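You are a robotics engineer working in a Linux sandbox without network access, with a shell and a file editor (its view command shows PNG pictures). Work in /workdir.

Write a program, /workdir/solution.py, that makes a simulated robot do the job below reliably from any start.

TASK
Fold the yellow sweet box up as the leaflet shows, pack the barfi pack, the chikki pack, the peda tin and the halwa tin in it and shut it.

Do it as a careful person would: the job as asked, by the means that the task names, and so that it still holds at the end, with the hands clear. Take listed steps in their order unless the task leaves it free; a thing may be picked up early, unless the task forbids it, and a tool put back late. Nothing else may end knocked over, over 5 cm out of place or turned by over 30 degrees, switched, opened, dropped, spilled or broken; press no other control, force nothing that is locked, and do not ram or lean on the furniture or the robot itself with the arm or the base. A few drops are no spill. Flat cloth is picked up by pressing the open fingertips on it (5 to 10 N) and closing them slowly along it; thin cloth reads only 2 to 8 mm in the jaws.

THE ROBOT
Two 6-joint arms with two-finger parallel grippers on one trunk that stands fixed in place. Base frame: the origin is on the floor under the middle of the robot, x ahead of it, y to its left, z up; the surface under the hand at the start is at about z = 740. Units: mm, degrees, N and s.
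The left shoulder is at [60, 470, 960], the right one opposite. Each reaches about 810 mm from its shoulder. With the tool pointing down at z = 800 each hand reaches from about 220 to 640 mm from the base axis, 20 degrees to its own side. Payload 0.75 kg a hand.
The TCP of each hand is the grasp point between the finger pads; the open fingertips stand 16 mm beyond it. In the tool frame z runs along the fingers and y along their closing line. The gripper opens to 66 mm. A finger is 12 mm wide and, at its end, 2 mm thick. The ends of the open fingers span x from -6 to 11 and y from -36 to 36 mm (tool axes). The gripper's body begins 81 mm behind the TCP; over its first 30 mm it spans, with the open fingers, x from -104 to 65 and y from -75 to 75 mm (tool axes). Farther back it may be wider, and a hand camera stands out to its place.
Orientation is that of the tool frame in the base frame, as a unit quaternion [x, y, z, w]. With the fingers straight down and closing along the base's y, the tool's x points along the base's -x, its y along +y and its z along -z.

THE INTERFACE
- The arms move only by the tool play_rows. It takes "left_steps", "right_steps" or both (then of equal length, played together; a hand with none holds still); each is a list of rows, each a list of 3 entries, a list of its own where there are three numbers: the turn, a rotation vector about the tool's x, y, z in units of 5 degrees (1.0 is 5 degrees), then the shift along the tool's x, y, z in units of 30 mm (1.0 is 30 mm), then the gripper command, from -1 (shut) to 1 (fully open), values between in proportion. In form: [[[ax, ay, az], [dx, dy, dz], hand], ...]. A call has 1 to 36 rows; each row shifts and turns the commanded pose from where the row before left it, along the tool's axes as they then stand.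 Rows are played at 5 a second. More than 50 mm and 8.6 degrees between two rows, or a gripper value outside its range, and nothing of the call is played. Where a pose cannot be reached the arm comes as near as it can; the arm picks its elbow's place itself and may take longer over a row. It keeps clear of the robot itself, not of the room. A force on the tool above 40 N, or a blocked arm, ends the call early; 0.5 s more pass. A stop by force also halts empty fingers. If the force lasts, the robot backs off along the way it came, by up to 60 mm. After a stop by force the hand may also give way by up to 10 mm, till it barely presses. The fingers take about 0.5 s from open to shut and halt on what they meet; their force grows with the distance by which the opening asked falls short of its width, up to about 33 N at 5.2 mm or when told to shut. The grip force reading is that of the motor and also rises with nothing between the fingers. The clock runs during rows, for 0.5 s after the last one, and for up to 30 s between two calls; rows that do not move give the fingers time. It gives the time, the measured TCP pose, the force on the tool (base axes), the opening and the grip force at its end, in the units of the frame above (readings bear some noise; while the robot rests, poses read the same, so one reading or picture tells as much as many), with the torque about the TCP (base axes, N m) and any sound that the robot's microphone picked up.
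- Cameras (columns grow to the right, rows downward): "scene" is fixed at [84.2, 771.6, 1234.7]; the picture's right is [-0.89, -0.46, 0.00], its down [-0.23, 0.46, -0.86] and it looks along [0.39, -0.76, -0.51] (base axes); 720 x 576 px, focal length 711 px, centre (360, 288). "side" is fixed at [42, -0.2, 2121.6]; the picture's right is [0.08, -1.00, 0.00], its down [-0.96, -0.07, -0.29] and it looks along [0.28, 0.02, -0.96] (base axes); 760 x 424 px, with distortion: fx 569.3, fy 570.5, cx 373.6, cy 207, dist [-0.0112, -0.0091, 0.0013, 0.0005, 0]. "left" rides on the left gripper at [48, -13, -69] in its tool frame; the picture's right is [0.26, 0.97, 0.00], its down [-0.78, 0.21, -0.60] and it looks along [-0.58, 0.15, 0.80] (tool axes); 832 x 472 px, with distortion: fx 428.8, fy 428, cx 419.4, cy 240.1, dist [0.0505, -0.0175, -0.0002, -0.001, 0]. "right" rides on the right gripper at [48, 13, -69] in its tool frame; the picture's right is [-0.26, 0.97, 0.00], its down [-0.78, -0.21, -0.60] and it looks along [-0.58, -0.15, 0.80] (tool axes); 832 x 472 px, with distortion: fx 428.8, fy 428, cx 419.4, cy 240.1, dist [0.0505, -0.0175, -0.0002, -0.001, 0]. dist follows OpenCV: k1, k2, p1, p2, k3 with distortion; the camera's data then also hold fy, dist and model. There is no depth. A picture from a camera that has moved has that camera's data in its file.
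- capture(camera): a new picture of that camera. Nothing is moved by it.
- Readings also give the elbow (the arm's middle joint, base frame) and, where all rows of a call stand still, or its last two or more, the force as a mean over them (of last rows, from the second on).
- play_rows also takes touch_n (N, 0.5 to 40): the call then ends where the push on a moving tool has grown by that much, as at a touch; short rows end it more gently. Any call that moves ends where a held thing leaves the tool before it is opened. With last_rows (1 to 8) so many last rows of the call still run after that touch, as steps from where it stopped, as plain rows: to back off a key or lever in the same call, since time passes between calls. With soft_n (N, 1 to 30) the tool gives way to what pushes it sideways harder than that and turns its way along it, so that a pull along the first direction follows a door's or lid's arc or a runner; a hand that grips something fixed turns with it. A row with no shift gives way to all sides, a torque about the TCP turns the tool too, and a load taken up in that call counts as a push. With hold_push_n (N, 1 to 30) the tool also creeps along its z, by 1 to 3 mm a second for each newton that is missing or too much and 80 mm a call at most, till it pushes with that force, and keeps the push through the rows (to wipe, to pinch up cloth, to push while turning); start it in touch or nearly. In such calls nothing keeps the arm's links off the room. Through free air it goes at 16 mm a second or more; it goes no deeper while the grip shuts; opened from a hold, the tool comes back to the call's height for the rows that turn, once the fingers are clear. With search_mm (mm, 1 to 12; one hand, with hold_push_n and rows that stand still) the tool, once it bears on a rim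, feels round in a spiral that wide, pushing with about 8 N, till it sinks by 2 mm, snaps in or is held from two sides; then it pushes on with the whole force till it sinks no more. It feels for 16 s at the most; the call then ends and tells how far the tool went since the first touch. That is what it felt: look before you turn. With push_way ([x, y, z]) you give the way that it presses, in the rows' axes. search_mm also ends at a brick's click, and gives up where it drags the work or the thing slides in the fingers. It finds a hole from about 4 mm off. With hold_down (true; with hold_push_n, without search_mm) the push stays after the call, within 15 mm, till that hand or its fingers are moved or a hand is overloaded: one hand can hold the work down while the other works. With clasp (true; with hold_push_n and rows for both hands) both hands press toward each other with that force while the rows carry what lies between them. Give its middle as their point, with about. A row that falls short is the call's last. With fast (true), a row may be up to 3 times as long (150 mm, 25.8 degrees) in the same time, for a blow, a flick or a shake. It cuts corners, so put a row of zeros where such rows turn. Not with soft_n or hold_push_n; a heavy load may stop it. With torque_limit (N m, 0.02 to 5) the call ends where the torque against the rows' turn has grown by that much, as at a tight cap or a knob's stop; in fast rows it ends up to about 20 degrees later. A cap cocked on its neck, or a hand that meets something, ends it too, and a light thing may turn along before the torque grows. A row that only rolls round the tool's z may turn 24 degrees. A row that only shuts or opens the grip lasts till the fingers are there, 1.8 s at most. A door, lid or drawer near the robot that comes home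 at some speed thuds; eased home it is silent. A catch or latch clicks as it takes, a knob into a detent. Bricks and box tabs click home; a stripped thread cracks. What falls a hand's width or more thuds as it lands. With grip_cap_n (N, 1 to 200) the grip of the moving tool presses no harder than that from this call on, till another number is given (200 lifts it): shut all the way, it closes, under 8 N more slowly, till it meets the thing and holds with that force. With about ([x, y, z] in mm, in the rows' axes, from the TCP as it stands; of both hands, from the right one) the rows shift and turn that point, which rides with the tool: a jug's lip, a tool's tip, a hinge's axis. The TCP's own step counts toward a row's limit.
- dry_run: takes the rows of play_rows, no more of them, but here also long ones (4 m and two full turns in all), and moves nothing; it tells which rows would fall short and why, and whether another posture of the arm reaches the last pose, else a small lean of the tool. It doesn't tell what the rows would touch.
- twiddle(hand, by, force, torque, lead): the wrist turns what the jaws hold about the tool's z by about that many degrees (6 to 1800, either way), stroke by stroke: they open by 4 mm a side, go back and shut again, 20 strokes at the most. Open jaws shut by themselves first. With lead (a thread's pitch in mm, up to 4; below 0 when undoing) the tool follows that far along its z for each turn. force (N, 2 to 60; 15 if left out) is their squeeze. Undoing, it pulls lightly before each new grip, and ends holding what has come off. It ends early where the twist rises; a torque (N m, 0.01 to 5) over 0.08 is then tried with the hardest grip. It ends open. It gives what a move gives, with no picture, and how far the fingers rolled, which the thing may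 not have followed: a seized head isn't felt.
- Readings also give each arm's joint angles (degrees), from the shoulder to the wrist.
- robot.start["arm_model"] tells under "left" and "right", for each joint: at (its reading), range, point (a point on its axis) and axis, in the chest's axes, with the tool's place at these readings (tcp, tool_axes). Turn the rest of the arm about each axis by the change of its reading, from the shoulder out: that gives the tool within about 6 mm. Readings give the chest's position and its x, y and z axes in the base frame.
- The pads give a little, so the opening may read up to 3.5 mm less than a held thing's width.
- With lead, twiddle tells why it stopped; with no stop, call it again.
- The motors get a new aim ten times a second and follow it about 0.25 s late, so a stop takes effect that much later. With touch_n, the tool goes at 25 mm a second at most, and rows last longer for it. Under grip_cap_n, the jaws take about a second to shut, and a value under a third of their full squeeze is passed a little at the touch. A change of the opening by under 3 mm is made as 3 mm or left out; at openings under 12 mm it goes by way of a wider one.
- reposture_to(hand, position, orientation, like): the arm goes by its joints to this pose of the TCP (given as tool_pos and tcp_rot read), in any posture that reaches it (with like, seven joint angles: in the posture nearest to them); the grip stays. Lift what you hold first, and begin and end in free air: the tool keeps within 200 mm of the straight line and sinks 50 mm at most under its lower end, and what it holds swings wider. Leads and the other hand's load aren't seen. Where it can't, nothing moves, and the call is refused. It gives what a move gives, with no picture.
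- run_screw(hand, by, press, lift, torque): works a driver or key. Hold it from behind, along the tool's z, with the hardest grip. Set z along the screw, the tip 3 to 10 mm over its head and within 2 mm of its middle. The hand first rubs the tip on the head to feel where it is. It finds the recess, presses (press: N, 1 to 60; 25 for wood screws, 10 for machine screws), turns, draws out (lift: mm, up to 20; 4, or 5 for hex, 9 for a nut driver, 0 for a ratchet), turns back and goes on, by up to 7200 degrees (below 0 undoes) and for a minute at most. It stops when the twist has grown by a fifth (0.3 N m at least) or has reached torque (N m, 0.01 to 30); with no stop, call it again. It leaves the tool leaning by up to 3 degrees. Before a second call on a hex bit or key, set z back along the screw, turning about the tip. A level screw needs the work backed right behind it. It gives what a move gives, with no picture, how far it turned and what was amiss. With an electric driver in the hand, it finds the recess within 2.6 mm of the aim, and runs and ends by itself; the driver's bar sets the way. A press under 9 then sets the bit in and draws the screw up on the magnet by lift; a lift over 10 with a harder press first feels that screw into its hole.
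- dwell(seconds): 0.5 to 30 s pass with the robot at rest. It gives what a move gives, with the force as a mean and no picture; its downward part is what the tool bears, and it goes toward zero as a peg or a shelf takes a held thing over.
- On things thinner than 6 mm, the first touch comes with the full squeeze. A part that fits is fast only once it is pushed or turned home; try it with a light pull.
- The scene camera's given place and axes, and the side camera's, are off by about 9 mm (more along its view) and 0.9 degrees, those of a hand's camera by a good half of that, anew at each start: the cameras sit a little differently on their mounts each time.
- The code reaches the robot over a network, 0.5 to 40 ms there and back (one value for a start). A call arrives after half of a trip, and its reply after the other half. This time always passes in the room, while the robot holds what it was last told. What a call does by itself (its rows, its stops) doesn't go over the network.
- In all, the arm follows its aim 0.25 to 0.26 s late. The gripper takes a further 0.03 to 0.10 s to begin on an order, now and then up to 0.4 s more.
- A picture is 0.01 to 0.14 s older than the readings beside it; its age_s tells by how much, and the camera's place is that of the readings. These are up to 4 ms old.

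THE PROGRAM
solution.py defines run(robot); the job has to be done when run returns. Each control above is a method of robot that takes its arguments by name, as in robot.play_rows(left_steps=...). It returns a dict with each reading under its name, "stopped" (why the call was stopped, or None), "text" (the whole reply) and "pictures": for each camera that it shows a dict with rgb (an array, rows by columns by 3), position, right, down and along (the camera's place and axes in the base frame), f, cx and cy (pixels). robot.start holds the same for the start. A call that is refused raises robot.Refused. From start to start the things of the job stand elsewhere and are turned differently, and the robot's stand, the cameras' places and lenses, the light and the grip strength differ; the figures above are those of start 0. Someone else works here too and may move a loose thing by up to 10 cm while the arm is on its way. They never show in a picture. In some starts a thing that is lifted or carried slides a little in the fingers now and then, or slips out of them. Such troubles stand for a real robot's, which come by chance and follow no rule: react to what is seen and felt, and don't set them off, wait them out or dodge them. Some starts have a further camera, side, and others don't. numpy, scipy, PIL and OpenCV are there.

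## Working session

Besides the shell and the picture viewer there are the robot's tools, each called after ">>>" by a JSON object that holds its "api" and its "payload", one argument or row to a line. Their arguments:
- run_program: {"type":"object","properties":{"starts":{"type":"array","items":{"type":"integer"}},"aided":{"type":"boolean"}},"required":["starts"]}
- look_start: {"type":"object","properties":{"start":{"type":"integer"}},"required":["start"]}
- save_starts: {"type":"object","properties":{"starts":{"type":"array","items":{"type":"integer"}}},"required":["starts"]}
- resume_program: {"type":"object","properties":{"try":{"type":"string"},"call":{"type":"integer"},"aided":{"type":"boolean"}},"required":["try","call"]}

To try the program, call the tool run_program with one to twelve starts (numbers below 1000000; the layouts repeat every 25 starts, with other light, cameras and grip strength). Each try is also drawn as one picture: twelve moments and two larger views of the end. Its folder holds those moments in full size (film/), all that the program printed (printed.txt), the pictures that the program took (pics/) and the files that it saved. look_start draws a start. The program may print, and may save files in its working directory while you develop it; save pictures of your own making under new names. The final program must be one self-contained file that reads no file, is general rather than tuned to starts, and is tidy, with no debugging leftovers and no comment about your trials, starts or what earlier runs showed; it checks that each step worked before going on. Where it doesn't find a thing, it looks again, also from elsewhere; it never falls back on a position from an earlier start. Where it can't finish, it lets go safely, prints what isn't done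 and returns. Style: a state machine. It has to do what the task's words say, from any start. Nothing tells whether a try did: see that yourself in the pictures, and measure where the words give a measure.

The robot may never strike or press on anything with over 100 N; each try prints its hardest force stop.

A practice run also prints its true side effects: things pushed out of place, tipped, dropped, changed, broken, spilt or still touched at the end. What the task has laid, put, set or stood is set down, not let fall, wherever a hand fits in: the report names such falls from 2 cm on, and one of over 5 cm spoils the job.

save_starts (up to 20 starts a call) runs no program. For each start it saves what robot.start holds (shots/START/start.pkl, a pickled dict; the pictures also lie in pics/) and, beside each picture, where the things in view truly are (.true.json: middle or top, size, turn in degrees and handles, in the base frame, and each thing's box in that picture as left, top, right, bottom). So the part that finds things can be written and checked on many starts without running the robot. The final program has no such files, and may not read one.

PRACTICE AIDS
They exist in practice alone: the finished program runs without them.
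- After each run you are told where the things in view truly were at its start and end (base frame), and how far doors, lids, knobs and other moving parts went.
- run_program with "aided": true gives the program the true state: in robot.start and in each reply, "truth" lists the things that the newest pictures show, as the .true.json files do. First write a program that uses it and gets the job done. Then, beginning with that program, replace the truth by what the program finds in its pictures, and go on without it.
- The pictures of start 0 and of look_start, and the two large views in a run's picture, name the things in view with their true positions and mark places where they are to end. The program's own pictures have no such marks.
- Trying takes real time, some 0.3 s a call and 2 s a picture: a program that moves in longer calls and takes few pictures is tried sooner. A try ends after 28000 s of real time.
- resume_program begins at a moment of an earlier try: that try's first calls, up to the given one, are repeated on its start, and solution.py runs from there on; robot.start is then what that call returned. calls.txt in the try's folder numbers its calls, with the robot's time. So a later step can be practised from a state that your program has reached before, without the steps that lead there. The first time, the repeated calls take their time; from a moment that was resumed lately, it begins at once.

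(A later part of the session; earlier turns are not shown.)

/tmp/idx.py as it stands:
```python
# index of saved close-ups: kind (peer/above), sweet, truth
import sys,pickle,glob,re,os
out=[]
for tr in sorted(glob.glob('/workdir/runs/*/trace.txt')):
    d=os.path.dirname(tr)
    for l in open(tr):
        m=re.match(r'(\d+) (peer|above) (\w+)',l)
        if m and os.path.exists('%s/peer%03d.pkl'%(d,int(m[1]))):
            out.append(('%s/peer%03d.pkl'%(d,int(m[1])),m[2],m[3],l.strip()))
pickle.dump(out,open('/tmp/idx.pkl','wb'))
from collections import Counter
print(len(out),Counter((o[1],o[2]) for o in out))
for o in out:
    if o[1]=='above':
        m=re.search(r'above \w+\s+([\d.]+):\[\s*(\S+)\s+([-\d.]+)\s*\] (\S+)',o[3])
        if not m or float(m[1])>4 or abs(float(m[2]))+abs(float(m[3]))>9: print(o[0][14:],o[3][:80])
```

>>> {"api": "run_program", "payload": {
  "starts": [112,113,115,116,117,118],
  "aided": true
}}

```text
start 112: the program ran to its end; ended at 1712 s after 693 calls; force stops 1, the hardest at 42 N; side effects: none; picture: runs/139_start112/film.png
truly, at the start (base frame, mm): yellow sweet box middle [398.0, -97.0, 741.0], turned -25.0 degrees; barfi pack middle [507.0, -298.0, 751.0], turned 14.0 degrees; yellow sweet box inside top [399.0, -95.0, 743.0], turned -25.0 degrees; chikki pack middle [494.0, -445.0, 750.0], turned -92.0 degrees; peda tin middle [468.0, 346.0, 751.0], turned 108.0 degrees; halwa tin middle [276.0, 226.0, 751.0], turned -4.0 degrees; yellow sweet box left back ear middle [343.0, 36.0, 741.0], turned to 0.0 degrees (shut 90.0, open 0.0); yellow sweet box left lid wing middle [393.0, 118.0, 741.0], turned to 0.0 degrees (shut 90.0, open 0.0); yellow sweet box inner wall middle [332.0, -237.0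, 741.0], turned to -0.0 degrees (shut 90.0, open 0.0); yellow sweet box wall top middle [344.0, -211.0, 741.0], turned to -0.0 degrees (shut 90.0, open 0.0); yellow sweet box front wall middle [357.0, -185.0, 741.0], turned to -0.0 degrees (shut 90.0, open 0.0); yellow sweet box right front ear middle [454.0, -231.0, 741.0], turned to -0.0 degrees (shut 90.0, open 0.0); yellow sweet box lid middle [479.0, 75.0, 741.0], turned to -0.0 degrees (shut 90.0, open 0.0); yellow sweet box back wall middle [440.0, -9.0, 741.0], turned to -0.0 degrees (shut 90.0, open 0.0); yellow sweet box left side middle [301.0, -51.0, 741.0], turned to -0.0 degrees (shut 90.0, open 0.0); yellow sweet box lid flap middle [516.0, 154.0, 741.0], turned to 0.0 degrees (shut 90.0, open 0.0)
truly, at the end (base frame, mm): yellow sweet box middle [375.0, 7.0, 741.0], turned 1.0 degrees; barfi pack middle [411.0, -6.0, 754.0], turned 1.0 degrees; yellow sweet box inside top [375.0, 8.0, 743.0], turned 1.0 degrees; chikki pack middle [338.0, -10.0, 753.0], turned -179.0 degrees; peda tin middle [411.0, 43.0, 754.0], turned 103.0 degrees; halwa tin middle [347.0, 44.0, 754.0], turned -3.0 degrees; yellow sweet box wall top middle [375.0, -62.0, 793.0], turned to 86.5 degrees (shut 90.0, open 0.0); yellow sweet box back wall middle [374.0, 79.0, 767.0], turned to 87.6 degrees (shut 90.0, open 0.0); yellow sweet box right back ear middle [427.0, 76.0, 767.0], turned to 89.4 degrees (shut 90.0, open 0.0); yellow sweet box left back ear middle [321.0, 75.0, 767.0], turned to 89.4 degrees (shut 90.0, open 0.0); yellow sweet box front wall middle [375.0, -65.0, 767.0], turned to 89.4 degrees (shut 90.0, open 0.0); yellow sweet box inner wall middle [375.0, -58.0, 768.0], turned to 92.8 degrees (shut 90.0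, open 0.0); yellow sweet box right front ear middle [428.0, -61.0, 767.0], turned to 89.6 degrees (shut 90.0, open 0.0); yellow sweet box left front ear middle [323.0, -62.0, 767.0], turned to 89.6 degrees (shut 90.0, open 0.0); yellow sweet box lid flap middle [375.0, -54.0, 770.0], turned to 86.5 degrees (shut 90.0, open 0.0); yellow sweet box lid middle [374.0, 14.0, 792.0], turned to 93.1 degrees (shut 90.0, open 0.0)
truly, parts that move: yellow sweet box left back ear turns from 90 (shut) to 0 (open) degrees: 0 at the start, -61.7 to 169.4 on the way, 89.4 at the end; yellow sweet box left lid wing turns from 90 (shut) to 0 (open) degrees: 0 at the start, 0 to 172 on the way, 92.9 at the end; yellow sweet box inner wall turns from 90 (shut) to 0 (open) degrees: -0 at the start, -0 to 133.1 on the way, 92.8 at the end; yellow sweet box wall top turns from 90 (shut) to 0 (open) degrees: -0 at the start, -0 to 93.9 on the way, 86.5 at the end; yellow sweet box front wall turns from 90 (shut) to 0 (open) degrees: -0 at the start, -0.2 to 90.6 on the way, 89.4 at the end; yellow sweet box right front ear turns from 90 (shut) to 0 (open) degrees: -0 at the start, -76.3 to 172 on the way, 89.6 at the end; yellow sweet box lid turns from 90 (shut) to 0 (open) degrees: -0 at the start, -0.9 to 93.2 on the way, 93.1 at the end; yellow sweet box back wall turns from 90 (shut) to 0 (open) degrees: -0 at the start, -0.9 to 90.5 on the way, 87.6 at the end
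298 seat >> stopped in row 3 (right hand): the held thing left the tool; the commanded pose is now t
303 seat >> stopped in row 2 (left hand): the force on the tool passed its limit at 42 N (the readin
331 seat >> stopped in row 3 (right hand): the held thing left the tool; the commanded pose is now t
601 stopped: the peda tin is no longer where it was seen
DONE 693 t=1712 {'bring the box to its place of work': 5, 'prise up the far side': 2, 'fold the far

start 113: the program ran to its end; ended at 1522 s after 604 calls; force stops 0; side effects: none; picture: runs/139_start113/film.png
truly, at the start (base frame, mm): yellow sweet box middle [408.0, 91.0, 741.0], turned -165.0 degrees; barfi pack middle [348.0, -486.0, 751.0], turned 25.0 degrees; yellow sweet box inside top [408.0, 90.0, 743.0], turned -165.0 degrees; chikki pack middle [358.0, -345.0, 750.0], turned 7.0 degrees; peda tin middle [390.0, 305.0, 751.0], turned -169.0 degrees; halwa tin middle [698.0, 348.0, 751.0], turned 164.0 degrees; yellow sweet box right lid wing middle [364.0, -119.0, 741.0], turned to 0.0 degrees (shut 90.0, open 0.0); yellow sweet box right back ear middle [329.0, -30.0, 741.0], turned to 0.0 degrees (shut 90.0, open 0.0); yellow sweet box right side middle [304.0, 64.0, 741.0], turned to -0.0 degrees (shut 90.0, open 0.0); yellow sweet box right front ear middle [279.0, 158.0, 741.0], turned to -0.0 degrees (shut 90.0, open 0.0); yellow sweet box front wall middle [382.0, 185.0, 741.0], turned to -0.0 degrees (shut 90.0, open 0.0); yellow sweet box wall top middle [375.0, 213.0, 741.0], turned to -0.0 degrees (shut 90.0, open 0.0); yellow sweet box lid middle [456.0, -91.0, 741.0], turned to 0.0 degrees (shut 90.0, open 0.0); yellow sweet box inner wall middle [368.0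, 241.0, 741.0], turned to -0.0 degrees (shut 90.0, open 0.0); yellow sweet box lid flap middle [479.0, -176.0, 741.0], turned to 0.0 degrees (shut 90.0, open 0.0); yellow sweet box back wall middle [433.0, -3.0, 741.0], turned to -0.0 degrees (shut 90.0, open 0.0)
truly, at the end (base frame, mm): yellow sweet box middle [377.0, -10.0, 741.0], turned -180.0 degrees; barfi pack middle [411.0, 6.0, 754.0], turned 0.0 degrees; yellow sweet box inside top [377.0, -12.0, 743.0], turned -180.0 degrees; chikki pack middle [337.0, 7.0, 753.0], turned 0.0 degrees; peda tin middle [411.0, -48.0, 754.0], turned -169.0 degrees; halwa tin middle [348.0, -46.0, 754.0], turned 104.0 degrees; yellow sweet box back wall middle [377.0, -83.0, 767.0], turned to 87.6 degrees (shut 90.0, open 0.0); yellow sweet box wall top middle [377.0, 58.0, 793.0], turned to 90.0 degrees (shut 90.0, open 0.0); yellow sweet box left back ear middle [430.0, -78.0, 767.0], turned to 89.4 degrees (shut 90.0, open 0.0); yellow sweet box right back ear middle [324.0, -79.0, 767.0], turned to 89.4 degrees (shut 90.0, open 0.0); yellow sweet box front wall middle [377.0, 62.0, 767.0], turned to 89.5 degrees (shut 90.0, open 0.0); yellow sweet box left front ear middle [429.0, 58.0, 767.0], turned to 89.6 degrees (shut 90.0, open 0.0); yellow sweet box inner wall middle [377.0, 55.0, 767.0], turned to 90.4 degrees (shut 90.0, open 0.0); yellow sweet box right front ear middle [324.0, 58.0, 767.0], turned to 89.6 degrees (shut 90.0, open 0.0); yellow sweet box lid flap middle [377.0, 51.0, 769.0], turned to 85.1 degrees (shut 90.0, open 0.0); yellow sweet box lid middle [377.0, -17.0, 791.0], turned to 93.4 degrees (shut 90.0, open 0.0)
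truly, parts that move: yellow sweet box right lid wing turns from 90 (shut) to 0 (open) degrees: 0 at the start, 0 to 162.9 on the way, 91.5 at the end; yellow sweet box right back ear turns from 90 (shut) to 0 (open) degrees: 0 at the start, -69.5 to 171.2 on the way, 89.4 at the end; yellow sweet box right side turns from 90 (shut) to 0 (open) degrees: -0 at the start, -0 to 158.1 on the way, 89.1 at the end; yellow sweet box right front ear turns from 90 (shut) to 0 (open) degrees: -0 at the start, -69.5 to 172 on the way, 89.6 at the end; yellow sweet box front wall turns from 90 (shut) to 0 (open) degrees: -0 at the start, -0.2 to 90.6 on the way, 89.5 at the end; yellow sweet box wall top turns from 90 (shut) to 0 (open) degrees: -0 at the start, -0 to 93.9 on the way, 90 at the end; yellow sweet box lid turns from 90 (shut) to 0 (open) degrees: 0 at the start, -1 to 93.4 on the way, 93.4 at the end; yellow sweet box inner wall turns from 90 (shut) to 0 (open) degrees: -0 at the start, -0 to 133.9 on the way, 90.4 at the end
240 fold_ear >> stopped in row 23 (left hand): the held thing left the tool; the commanded pose is n
300 seat >> stopped in row 3 (left hand): the held thing left the tool; the commanded pose is now th
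460 stopped: the barfi pack is no longer where it was seen
DONE 604 t=1522 {'bring the box to its place of work': 4, 'prise up the far side': 2, 'fold the far

start 115: the program ran to its end; ended at 1625 s after 660 calls; force stops 0; side effects: none; picture: runs/139_start115/film.png
truly, at the start (base frame, mm): yellow sweet box middle [411.0, -100.0, 741.0], turned 25.0 degrees; barfi pack middle [260.0, -327.0, 751.0], turned -118.0 degrees; yellow sweet box inside top [410.0, -99.0, 743.0], turned 25.0 degrees; chikki pack middle [498.0, -320.0, 750.0], turned -57.0 degrees; peda tin middle [269.0, 257.0, 751.0], turned 82.0 degrees; halwa tin middle [280.0, 412.0, 751.0], turned -146.0 degrees; yellow sweet box lid middle [332.0, 71.0, 741.0], turned to -0.0 degrees (shut 90.0, open 0.0); yellow sweet box lid flap middle [295.0, 151.0, 741.0], turned to 0.0 degrees (shut 90.0, open 0.0); yellow sweet box left front ear middle [355.0, -234.0, 741.0], turned to -0.0 degrees (shut 90.0, open 0.0); yellow sweet box right lid wing middle [418.0, 115.0, 741.0], turned to 0.0 degrees (shut 90.0, open 0.0); yellow sweet box left side middle [314.0, -145.0, 741.0], turned to -0.0 degrees (shut 90.0, open 0.0); yellow sweet box left lid wing middle [243.0, 34.0, 741.0], turned to 0.0 degrees (shut 90.0, open 0.0); yellow sweet box front wall middle [452.0, -189.0, 741.0], turned to -0.0 degrees (shut 90.0, open 0.0); yellow sweet box back wall middle [370.0, -12.0, 741.0], turned to -0.0 degrees (shut 90.0, open 0.0); yellow sweet box wall top middle [464.0, -215.0, 741.0], turned to -0.0 degrees (shut 90.0, open 0.0); yellow sweet box inner wall middle [476.0, -241.0, 741.0], turned to -0.0 degrees (shut 90.0, open 0.0)
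truly, at the end (base frame, mm): yellow sweet box middle [371.0, 8.0, 741.0], turned 1.0 degrees; barfi pack middle [404.0, -5.0, 754.0], turned -180.0 degrees; yellow sweet box inside top [371.0, 10.0, 743.0], turned 1.0 degrees; chikki pack middle [331.0, -7.0, 753.0], turned 1.0 degrees; peda tin middle [405.0, 45.0, 754.0], turned 80.0 degrees; halwa tin middle [342.0, 45.0, 754.0], turned -146.0 degrees; yellow sweet box back wall middle [370.0, 81.0, 767.0], turned to 87.6 degrees (shut 90.0, open 0.0); yellow sweet box wall top middle [372.0, -60.0, 792.0], turned to 90.5 degrees (shut 90.0, open 0.0); yellow sweet box right back ear middle [423.0, 77.0, 767.0], turned to 89.4 degrees (shut 90.0, open 0.0); yellow sweet box left back ear middle [317.0, 76.0, 767.0], turned to 89.4 degrees (shut 90.0, open 0.0); yellow sweet box front wall middle [372.0, -63.0, 767.0], turned to 89.5 degrees (shut 90.0, open 0.0); yellow sweet box inner wall middle [372.0, -57.0, 767.0], turned to 89.9 degrees (shut 90.0, open 0.0); yellow sweet box right front ear middle [424.0, -59.0, 767.0], turned to 89.6 degrees (shut 90.0, open 0.0); yellow sweet box left front ear middle [319.0, -61.0, 767.0], turned to 89.6 degrees (shut 90.0, open 0.0); yellow sweet box lid flap middle [372.0, -52.0, 771.0], turned to 85.8 degrees (shut 90.0, open 0.0); yellow sweet box lid middle [371.0, 16.0, 792.0], turned to 92.7 degrees (shut 90.0, open 0.0)
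truly, parts that move: yellow sweet box lid turns from 90 (shut) to 0 (open) degrees: -0 at the start, -1 to 92.7 on the way, 92.7 at the end; yellow sweet box lid flap turns from 90 (shut) to 0 (open) degrees: 0 at the start, 0 to 115.1 on the way, 85.8 at the end; yellow sweet box left front ear turns from 90 (shut) to 0 (open) degrees: -0 at the start, -70.5 to 172 on the way, 89.6 at the end; yellow sweet box right lid wing turns from 90 (shut) to 0 (open) degrees: 0 at the start, 0 to 170.5 on the way, 97.5 at the end; yellow sweet box left side turns from 90 (shut) to 0 (open) degrees: -0 at the start, -0 to 158.4 on the way, 89.3 at the end; yellow sweet box left lid wing turns from 90 (shut) to 0 (open) degrees: 0 at the start, 0 to 159.2 on the way, 94.1 at the end; yellow sweet box front wall turns from 90 (shut) to 0 (open) degrees: -0 at the start, -0.2 to 90.6 on the way, 89.5 at the end; yellow sweet box back wall turns from 90 (shut) to 0 (open) degrees: -0 at the start, -0.8 to 90.5 on the way, 87.6 at the end
158 prise >> right hand out of reach, approached as far as the arm can: row 9 (row 9: the arm can't 
180 prise >> stopped in row 10 (right hand): the held thing left the tool; the commanded pose is now
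181 prise >> stopped in row 2 (right hand): the held thing left the tool; the commanded pose is now 
DONE 660 t=1625 {'bring the box to its place of work': 5, 'prise up the far side': 2, 'fold the far

start 116: the program ran to its end; ended at 1525 s after 622 calls; force stops 0; side effects: none; picture: runs/139_start116/film.png
truly, at the start (base frame, mm): yellow sweet box middle [392.0, -33.0, 741.0], turned 32.0 degrees; barfi pack middle [351.0, -310.0, 751.0], turned 18.0 degrees; yellow sweet box inside top [391.0, -32.0, 743.0], turned 32.0 degrees; chikki pack middle [459.0, -300.0, 750.0], turned 171.0 degrees; peda tin middle [421.0, 297.0, 751.0], turned 98.0 degrees; halwa tin middle [599.0, 259.0, 751.0], turned -72.0 degrees; yellow sweet box left front ear middle [354.0, -173.0, 741.0], turned to -0.0 degrees (shut 90.0, open 0.0); yellow sweet box front wall middle [444.0, -115.0, 741.0], turned to -0.0 degrees (shut 90.0, open 0.0); yellow sweet box wall top middle [460.0, -139.0, 741.0], turned to -0.0 degrees (shut 90.0, open 0.0); yellow sweet box inner wall middle [475.0, -163.0, 741.0], turned to -0.0 degrees (shut 90.0, open 0.0); yellow sweet box left side middle [302.0, -91.0, 741.0], turned to -0.0 degrees (shut 90.0, open 0.0); yellow sweet box lid middle [290.0, 127.0, 741.0], turned to -0.0 degrees (shut 90.0, open 0.0); yellow sweet box right lid wing middle [370.0, 181.0, 741.0], turned to 0.0 degrees (shut 90.0, open 0.0); yellow sweet box right front ear middle [535.0, -58.0, 741.0], turned to -0.0 degrees (shut 90.0, open 0.0); yellow sweet box lid flap middle [243.0, 200.0, 741.0], turned to 0.0 degrees (shut 90.0, open 0.0); yellow sweet box back wall middle [340.0, 49.0, 741.0], turned to -0.0 degrees (shut 90.0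, open 0.0)
truly, at the end (base frame, mm): yellow sweet box middle [378.0, 13.0, 741.0], turned 1.0 degrees; barfi pack middle [414.0, -4.0, 754.0], turned 1.0 degrees; yellow sweet box inside top [378.0, 15.0, 743.0], turned 1.0 degrees; chikki pack middle [339.0, -4.0, 753.0], turned -179.0 degrees; peda tin middle [415.0, 47.0, 754.0], turned 99.0 degrees; halwa tin middle [349.0, 48.0, 754.0], turned -72.0 degrees; yellow sweet box back wall middle [377.0, 86.0, 767.0], turned to 87.7 degrees (shut 90.0, open 0.0); yellow sweet box right back ear middle [430.0, 82.0, 767.0], turned to 89.5 degrees (shut 90.0, open 0.0); yellow sweet box left back ear middle [324.0, 81.0, 767.0], turned to 89.5 degrees (shut 90.0, open 0.0); yellow sweet box wall top middle [379.0, -55.0, 793.0], turned to 88.0 degrees (shut 90.0, open 0.0); yellow sweet box front wall middle [379.0, -59.0, 767.0], turned to 89.4 degrees (shut 90.0, open 0.0); yellow sweet box inner wall middle [379.0, -51.0, 768.0], turned to 91.3 degrees (shut 90.0, open 0.0); yellow sweet box right front ear middle [431.0, -54.0, 767.0], turned to 89.6 degrees (shut 90.0, open 0.0); yellow sweet box left front ear middle [327.0, -56.0, 767.0], turned to 89.6 degrees (shut 90.0, open 0.0); yellow sweet box lid flap middle [379.0, -47.0, 765.0], turned to 84.7 degrees (shut 90.0, open 0.0); yellow sweet box lid middle [378.0, 20.0, 789.0], turned to 95.0 degrees (shut 90.0, open 0.0)
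truly, parts that move: yellow sweet box left front ear turns from 90 (shut) to 0 (open) degrees: -0 at the start, -69.9 to 172 on the way, 89.6 at the end; yellow sweet box front wall turns from 90 (shut) to 0 (open) degrees: -0 at the start, -0.2 to 90.6 on the way, 89.4 at the end; yellow sweet box wall top turns from 90 (shut) to 0 (open) degrees: -0 at the start, -0 to 93.7 on the way, 88 at the end; yellow sweet box inner wall turns from 90 (shut) to 0 (open) degrees: -0 at the start, -0 to 133.7 on the way, 91.3 at the end; yellow sweet box left side turns from 90 (shut) to 0 (open) degrees: -0 at the start, -0 to 158.2 on the way, 89.6 at the end; yellow sweet box lid turns from 90 (shut) to 0 (open) degrees: -0 at the start, -0.9 to 95.1 on the way, 95 at the end; yellow sweet box right lid wing turns from 90 (shut) to 0 (open) degrees: 0 at the start, 0 to 172 on the way, 92.7 at the end; yellow sweet box right front ear turns from 90 (shut) to 0 (open) degrees: -0 at the start, -39.9 to 169.1 on the way, 89.6 at the end
211 prise >> stopped in row 10 (right hand): the held thing left the tool; the commanded pose is now
212 prise >> stopped in row 1 (right hand): the held thing left the tool; the commanded pose is now 
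DONE 622 t=1525 {'bring the box to its place of work': 6, 'prise up the inner': 2, 'prise up the far

start 117: the program ran to its end; ended at 1477 s after 591 calls; force stops 0; side effects: none; picture: runs/139_start117/film.png
truly, at the start (base frame, mm): yellow sweet box middle [434.0, 8.0, 741.0], turned -151.0 degrees; barfi pack middle [412.0, -322.0, 751.0], turned -109.0 degrees; yellow sweet box inside top [435.0, 7.0, 743.0], turned -151.0 degrees; chikki pack middle [653.0, -400.0, 750.0], turned -80.0 degrees; peda tin middle [543.0, 407.0, 751.0], turned -70.0 degrees; halwa tin middle [585.0, 283.0, 751.0], turned -109.0 degrees; yellow sweet box inner wall middle [358.0, 143.0, 741.0], turned to 0.0 degrees (shut 90.0, open 0.0); yellow sweet box wall top middle [372.0, 118.0, 741.0], turned to -0.0 degrees (shut 90.0, open 0.0); yellow sweet box front wall middle [386.0, 93.0, 741.0], turned to -0.0 degrees (shut 90.0, open 0.0); yellow sweet box right front ear middle [293.0, 41.0, 741.0], turned to -0.0 degrees (shut 90.0, open 0.0); yellow sweet box left front ear middle [480.0, 146.0, 741.0], turned to -0.0 degrees (shut 90.0, open 0.0); yellow sweet box right back ear middle [388.0, -128.0, 741.0], turned to 0.0 degrees (shut 90.0, open 0.0); yellow sweet box right side middle [340.0, -44.0, 741.0], turned to -0.0 degrees (shut 90.0, open 0.0); yellow sweet box right lid wing middle [444.0, -206.0, 741.0], turned to 0.0 degrees (shut 90.0, open 0.0); yellow sweet box left side middle [527.0, 61.0, 741.0], turned to -0.0 degrees (shut 90.0, open 0.0); yellow sweet box back wall middle [481.0, -77.0, 741.0], turned to -0.0 degrees (shut 90.0, open 0.0)
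truly, at the end (base frame, mm): yellow sweet box middle [376.0, -5.0, 741.0], turned 178.0 degrees; barfi pack middle [412.0, 13.0, 754.0], turned 178.0 degrees; yellow sweet box inside top [376.0, -7.0, 743.0], turned 178.0 degrees; chikki pack middle [339.0, 12.0, 753.0], turned -2.0 degrees; peda tin middle [409.0, -44.0, 754.0], turned -72.0 degrees; halwa tin middle [346.0, -41.0, 754.0], turned -107.0 degrees; yellow sweet box back wall middle [374.0, -78.0, 767.0], turned to 87.6 degrees (shut 90.0, open 0.0); yellow sweet box wall top middle [378.0, 63.0, 793.0], turned to 88.0 degrees (shut 90.0, open 0.0); yellow sweet box left back ear middle [428.0, -75.0, 767.0], turned to 89.5 degrees (shut 90.0, open 0.0); yellow sweet box right back ear middle [322.0, -72.0, 767.0], turned to 89.5 degrees (shut 90.0, open 0.0); yellow sweet box front wall middle [378.0, 67.0, 767.0], turned to 89.4 degrees (shut 90.0, open 0.0); yellow sweet box right front ear middle [326.0, 65.0, 767.0], turned to 89.6 degrees (shut 90.0, open 0.0); yellow sweet box inner wall middle [378.0, 60.0, 768.0], turned to 91.2 degrees (shut 90.0, open 0.0); yellow sweet box left front ear middle [431.0, 62.0, 767.0], turned to 89.6 degrees (shut 90.0, open 0.0); yellow sweet box lid flap middle [378.0, 55.0, 770.0], turned to 86.5 degrees (shut 90.0, open 0.0); yellow sweet box lid middle [376.0, -12.0, 792.0], turned to 93.2 degrees (shut 90.0, open 0.0)
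truly, parts that move: yellow sweet box inner wall turns from 90 (shut) to 0 (open) degrees: 0 at the start, 0 to 136.5 on the way, 91.2 at the end; yellow sweet box wall top turns from 90 (shut) to 0 (open) degrees: -0 at the start, -0 to 93.9 on the way, 88 at the end; yellow sweet box front wall turns from 90 (shut) to 0 (open) degrees: -0 at the start, -0.2 to 90.6 on the way, 89.4 at the end; yellow sweet box right front ear turns from 90 (shut) to 0 (open) degrees: -0 at the start, -69.9 to 171.6 on the way, 89.6 at the end; yellow sweet box left front ear turns from 90 (shut) to 0 (open) degrees: -0 at the start, -69.3 to 172 on the way, 89.6 at the end; yellow sweet box right back ear turns from 90 (shut) to 0 (open) degrees: 0 at the start, -69.9 to 172 on the way, 89.5 at the end; yellow sweet box right side turns from 90 (shut) to 0 (open) degrees: -0 at the start, -0 to 158.2 on the way, 89.7 at the end; yellow sweet box right lid wing turns from 90 (shut) to 0 (open) degrees: 0 at the start, 0 to 161.1 on the way, 93.9 at the end
296 seat >> stopped in row 1 (left hand): the held thing left the tool; the commanded pose is now th
521 carry >> stopped in row 6 (left hand): the held thing left the tool; the commanded pose is now t
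DONE 591 t=1477 {'bring the box to its place of work': 4, 'prise up the inner': 2, 'prise up the far

start 118: the program ran to its end; ended at 1452 s after 569 calls; force stops 0; side effects: none; picture: runs/139_start118/film.png
truly, at the start (base frame, mm): yellow sweet box middle [443.0, -51.0, 741.0], turned -17.0 degrees; barfi pack middle [417.0, -397.0, 751.0], turned 49.0 degrees; yellow sweet box inside top [444.0, -49.0, 743.0], turned -17.0 degrees; chikki pack middle [536.0, -305.0, 750.0], turned -164.0 degrees; peda tin middle [474.0, 358.0, 751.0], turned -38.0 degrees; halwa tin middle [597.0, 394.0, 751.0], turned 76.0 degrees; yellow sweet box inner wall middle [397.0, -198.0, 741.0], turned to -0.0 degrees (shut 90.0, open 0.0); yellow sweet box wall top middle [405.0, -171.0, 741.0], turned to -0.0 degrees (shut 90.0, open 0.0); yellow sweet box front wall middle [414.0, -143.0, 741.0], turned to -0.0 degrees (shut 90.0, open 0.0); yellow sweet box left back ear middle [370.0, 74.0, 741.0], turned to 0.0 degrees (shut 90.0, open 0.0); yellow sweet box left lid wing middle [409.0, 162.0, 741.0], turned to 0.0 degrees (shut 90.0, open 0.0); yellow sweet box right front ear middle [516.0, -176.0, 741.0], turned to -0.0 degrees (shut 90.0, open 0.0); yellow sweet box left front ear middle [312.0, -111.0, 741.0], turned to -0.0 degrees (shut 90.0, open 0.0); yellow sweet box left side middle [341.0, -18.0, 741.0], turned to -0.0 degrees (shut 90.0, open 0.0); yellow sweet box back wall middle [472.0, 42.0, 741.0], turned to -0.0 degrees (shut 90.0, open 0.0); yellow sweet box lid middle [500.0, 130.0, 741.0], turned to -0.0 degrees (shut 90.0, open 0.0)
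truly, at the end (base frame, mm): yellow sweet box middle [373.0, 3.0, 741.0], turned 0.0 degrees; barfi pack middle [409.0, -14.0, 754.0], turned -1.0 degrees; yellow sweet box inside top [373.0, 5.0, 743.0], turned 0.0 degrees; chikki pack middle [338.0, -14.0, 753.0], turned 180.0 degrees; peda tin middle [404.0, 36.0, 754.0], turned -36.0 degrees; halwa tin middle [341.0, 43.0, 754.0], turned 76.0 degrees; yellow sweet box back wall middle [374.0, 76.0, 767.0], turned to 87.6 degrees (shut 90.0, open 0.0); yellow sweet box wall top middle [373.0, -65.0, 793.0], turned to 88.3 degrees (shut 90.0, open 0.0); yellow sweet box right back ear middle [427.0, 71.0, 767.0], turned to 89.4 degrees (shut 90.0, open 0.0); yellow sweet box left back ear middle [321.0, 72.0, 767.0], turned to 89.4 degrees (shut 90.0, open 0.0); yellow sweet box front wall middle [373.0, -69.0, 767.0], turned to 89.5 degrees (shut 90.0, open 0.0); yellow sweet box inner wall middle [373.0, -62.0, 768.0], turned to 92.0 degrees (shut 90.0, open 0.0); yellow sweet box lid flap middle [373.0, -57.0, 771.0], turned to 85.8 degrees (shut 90.0, open 0.0); yellow sweet box left front ear middle [320.0, -65.0, 767.0], turned to 89.6 degrees (shut 90.0, open 0.0); yellow sweet box lid middle [373.0, 10.0, 792.0], turned to 92.7 degrees (shut 90.0, open 0.0); yellow sweet box right lid wing middle [448.0, 7.0, 773.0], turned to 97.1 degrees (shut 90.0, open 0.0)
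truly, parts that move: yellow sweet box inner wall turns from 90 (shut) to 0 (open) degrees: -0 at the start, -0 to 134.5 on the way, 92 at the end; yellow sweet box wall top turns from 90 (shut) to 0 (open) degrees: -0 at the start, -0 to 92.4 on the way, 88.3 at the end; yellow sweet box front wall turns from 90 (shut) to 0 (open) degrees: -0 at the start, -0.2 to 90.6 on the way, 89.5 at the end; yellow sweet box left back ear turns from 90 (shut) to 0 (open) degrees: 0 at the start, -67.8 to 168.9 on the way, 89.4 at the end; yellow sweet box left lid wing turns from 90 (shut) to 0 (open) degrees: 0 at the start, 0 to 157.9 on the way, 92.6 at the end; yellow sweet box right front ear turns from 90 (shut) to 0 (open) degrees: -0 at the start, -75.9 to 172 on the way, 89.6 at the end; yellow sweet box left front ear turns from 90 (shut) to 0 (open) degrees: -0 at the start, -67.8 to 172 on the way, 89.6 at the end; yellow sweet box left side turns from 90 (shut) to 0 (open) degrees: -0 at the start, -0 to 157.6 on the way, 89.2 at the end
275 seat >> stopped in row 3 (right hand): the held thing left the tool; the commanded pose is now t
DONE 569 t=1452 {'bring the box to its place of work': 4, 'prise up the far side': 2, 'fold the far
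```

```bash
cd /workdir; ls v | grep -i leaf; ls runs/139_start118 | grep -v -E 'pkl$'; python /tmp/idx.py | tail -4
```

```text
calls.txt
film
film.png
log.txt
pics
printed.txt
solution.py
trace.txt
138_start112/peer646.pkl 646 above barfi
138_start112/peer664.pkl 664 above barfi
139_start112/peer600.pkl 600 above peda
139_start113/peer459.pkl 459 above barfi 1.3:[54.1  9. ] -3
```

View /workdir/runs/139_start118/film.png

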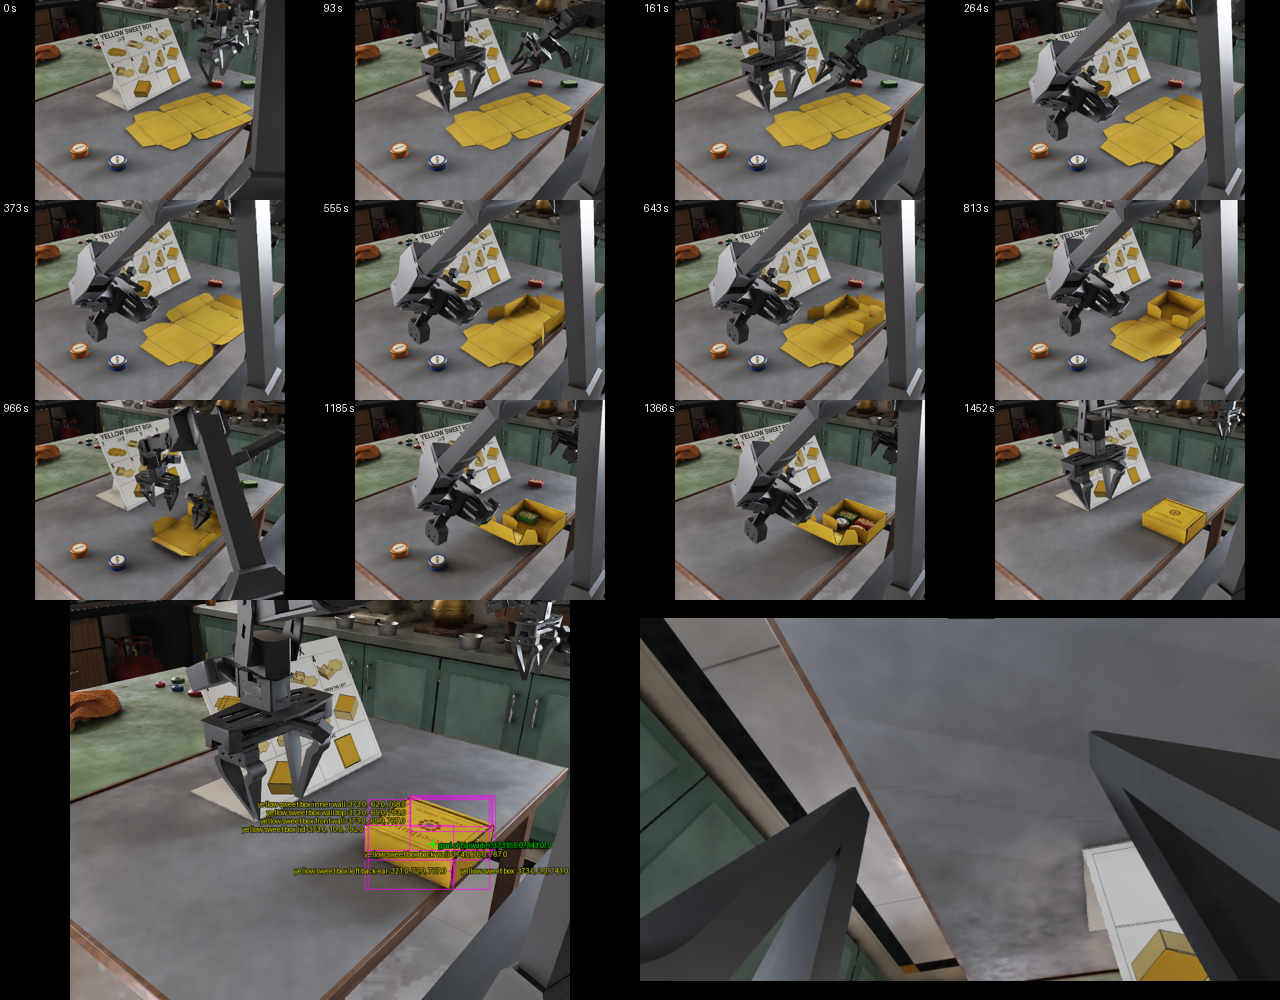

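```bash
cd /workdir; ls -t v | head -0; ls v | wc -l; ls v | tr '\n' ' ' | cut -c1-900; echo; ls runs | head -8; ls runs/001*/pics runs/002*/pics | head -30
```

```text
14
a.png b.png l11.png l12.png l13.png l2.png l24.png l4.png m.png m0.png m1.png m2.png pv.png side.png 

003_start0
004_start0
005_start2
005_start4
006_start4
007_start4
008_start4
009_start4ls: cannot access 'runs/001*/pics': No such file or directory
ls: cannot access 'runs/002*/pics': No such file or directory
```

```bash
cd /workdir; ls -la v; ls runs/003_start0/pics | head -40
```

```text
total 20856
drwxr-xr-x  2 agent agent    4096 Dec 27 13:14 .
drwxr-xr-x 10 agent agent    4096 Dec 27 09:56 ..
-rw-r--r--  1 agent agent  708415 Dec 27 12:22 a.png
-rw-r--r--  1 agent agent 3085997 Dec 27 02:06 b.png
-rw-r--r--  1 agent agent  576638 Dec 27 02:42 l11.png
-rw-r--r--  1 agent agent  512732 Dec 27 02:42 l12.png
-rw-r--r--  1 agent agent  499405 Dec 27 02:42 l13.png
-rw-r--r--  1 agent agent  510411 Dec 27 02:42 l2.png
-rw-r--r--  1 agent agent  486059 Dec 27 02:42 l24.png
-rw-r--r--  1 agent agent  432247 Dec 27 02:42 l4.png
-rw-r--r--  1 agent agent 2046051 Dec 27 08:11 m.png
-rw-r--r--  1 agent agent 2536905 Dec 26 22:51 m0.png
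-rw-r--r--  1 agent agent 2724644 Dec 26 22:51 m1.png
-rw-r--r--  1 agent agent 2113681 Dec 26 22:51 m2.png
-rw-r--r--  1 agent agent 1893446 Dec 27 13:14 pv.png
-rw-r--r--  1 agent agent 3192477 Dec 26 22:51 side.png
000_left.json
000_left.png
000_right.json
000_right.png
000_scene.json
000_scene.png
000_side.json
000_side.png
003_right.json
003_right.png
005_right.json
005_right.png
008_right.json
008_right.png
010_right.json
010_right.png
012_right.json
012_right.png
019_scene.json
019_scene.png
020_side.json
020_side.png
```

```bash
cd /workdir; python - <<'E'
import cv2,numpy as np
I=[cv2.imread('runs/003_start0/pics/%03d_right.png'%k) for k in (3,5,8,10,12)]
cv2.imwrite('v/a.png',np.vstack([np.hstack([cv2.resize(i,None,fx=.5,fy=.5) for i in I[:3]]),np.hstack([cv2.resize(i,None,fx=.5,fy=.5) for i in I[3:]+I[:1]])]))
E
```

```text
(no output)
```

View /workdir/v/a.png

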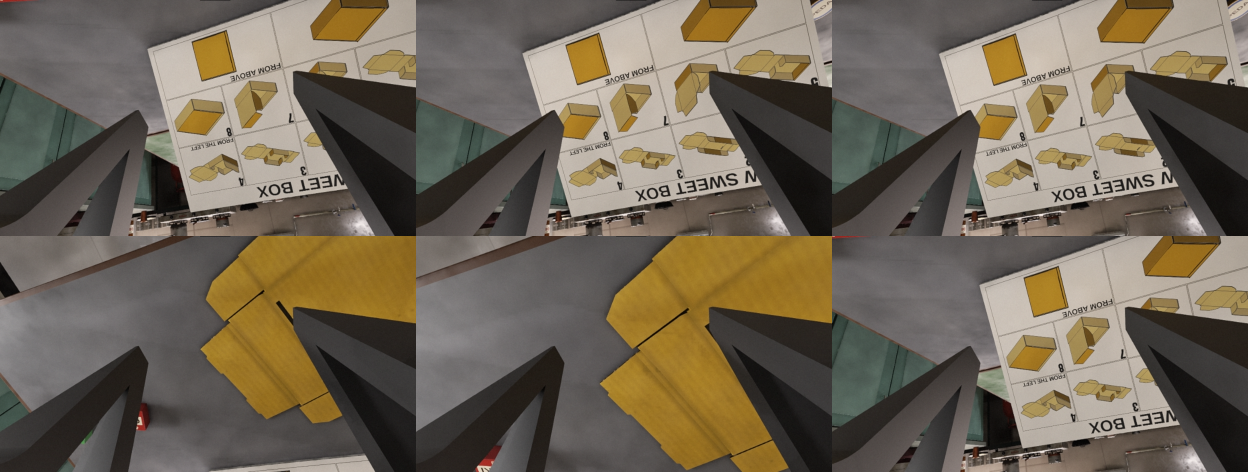

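```bash
cd /workdir; python - <<'E'
import cv2,numpy as np
i=cv2.imread('runs/003_start0/pics/008_right.png')[::-1,::-1]
cv2.imwrite('v/a.png',cv2.resize(i[40:420,0:620],None,fx=2,fy=2,interpolation=cv2.INTER_CUBIC))
E
```

```text
(no output)
```

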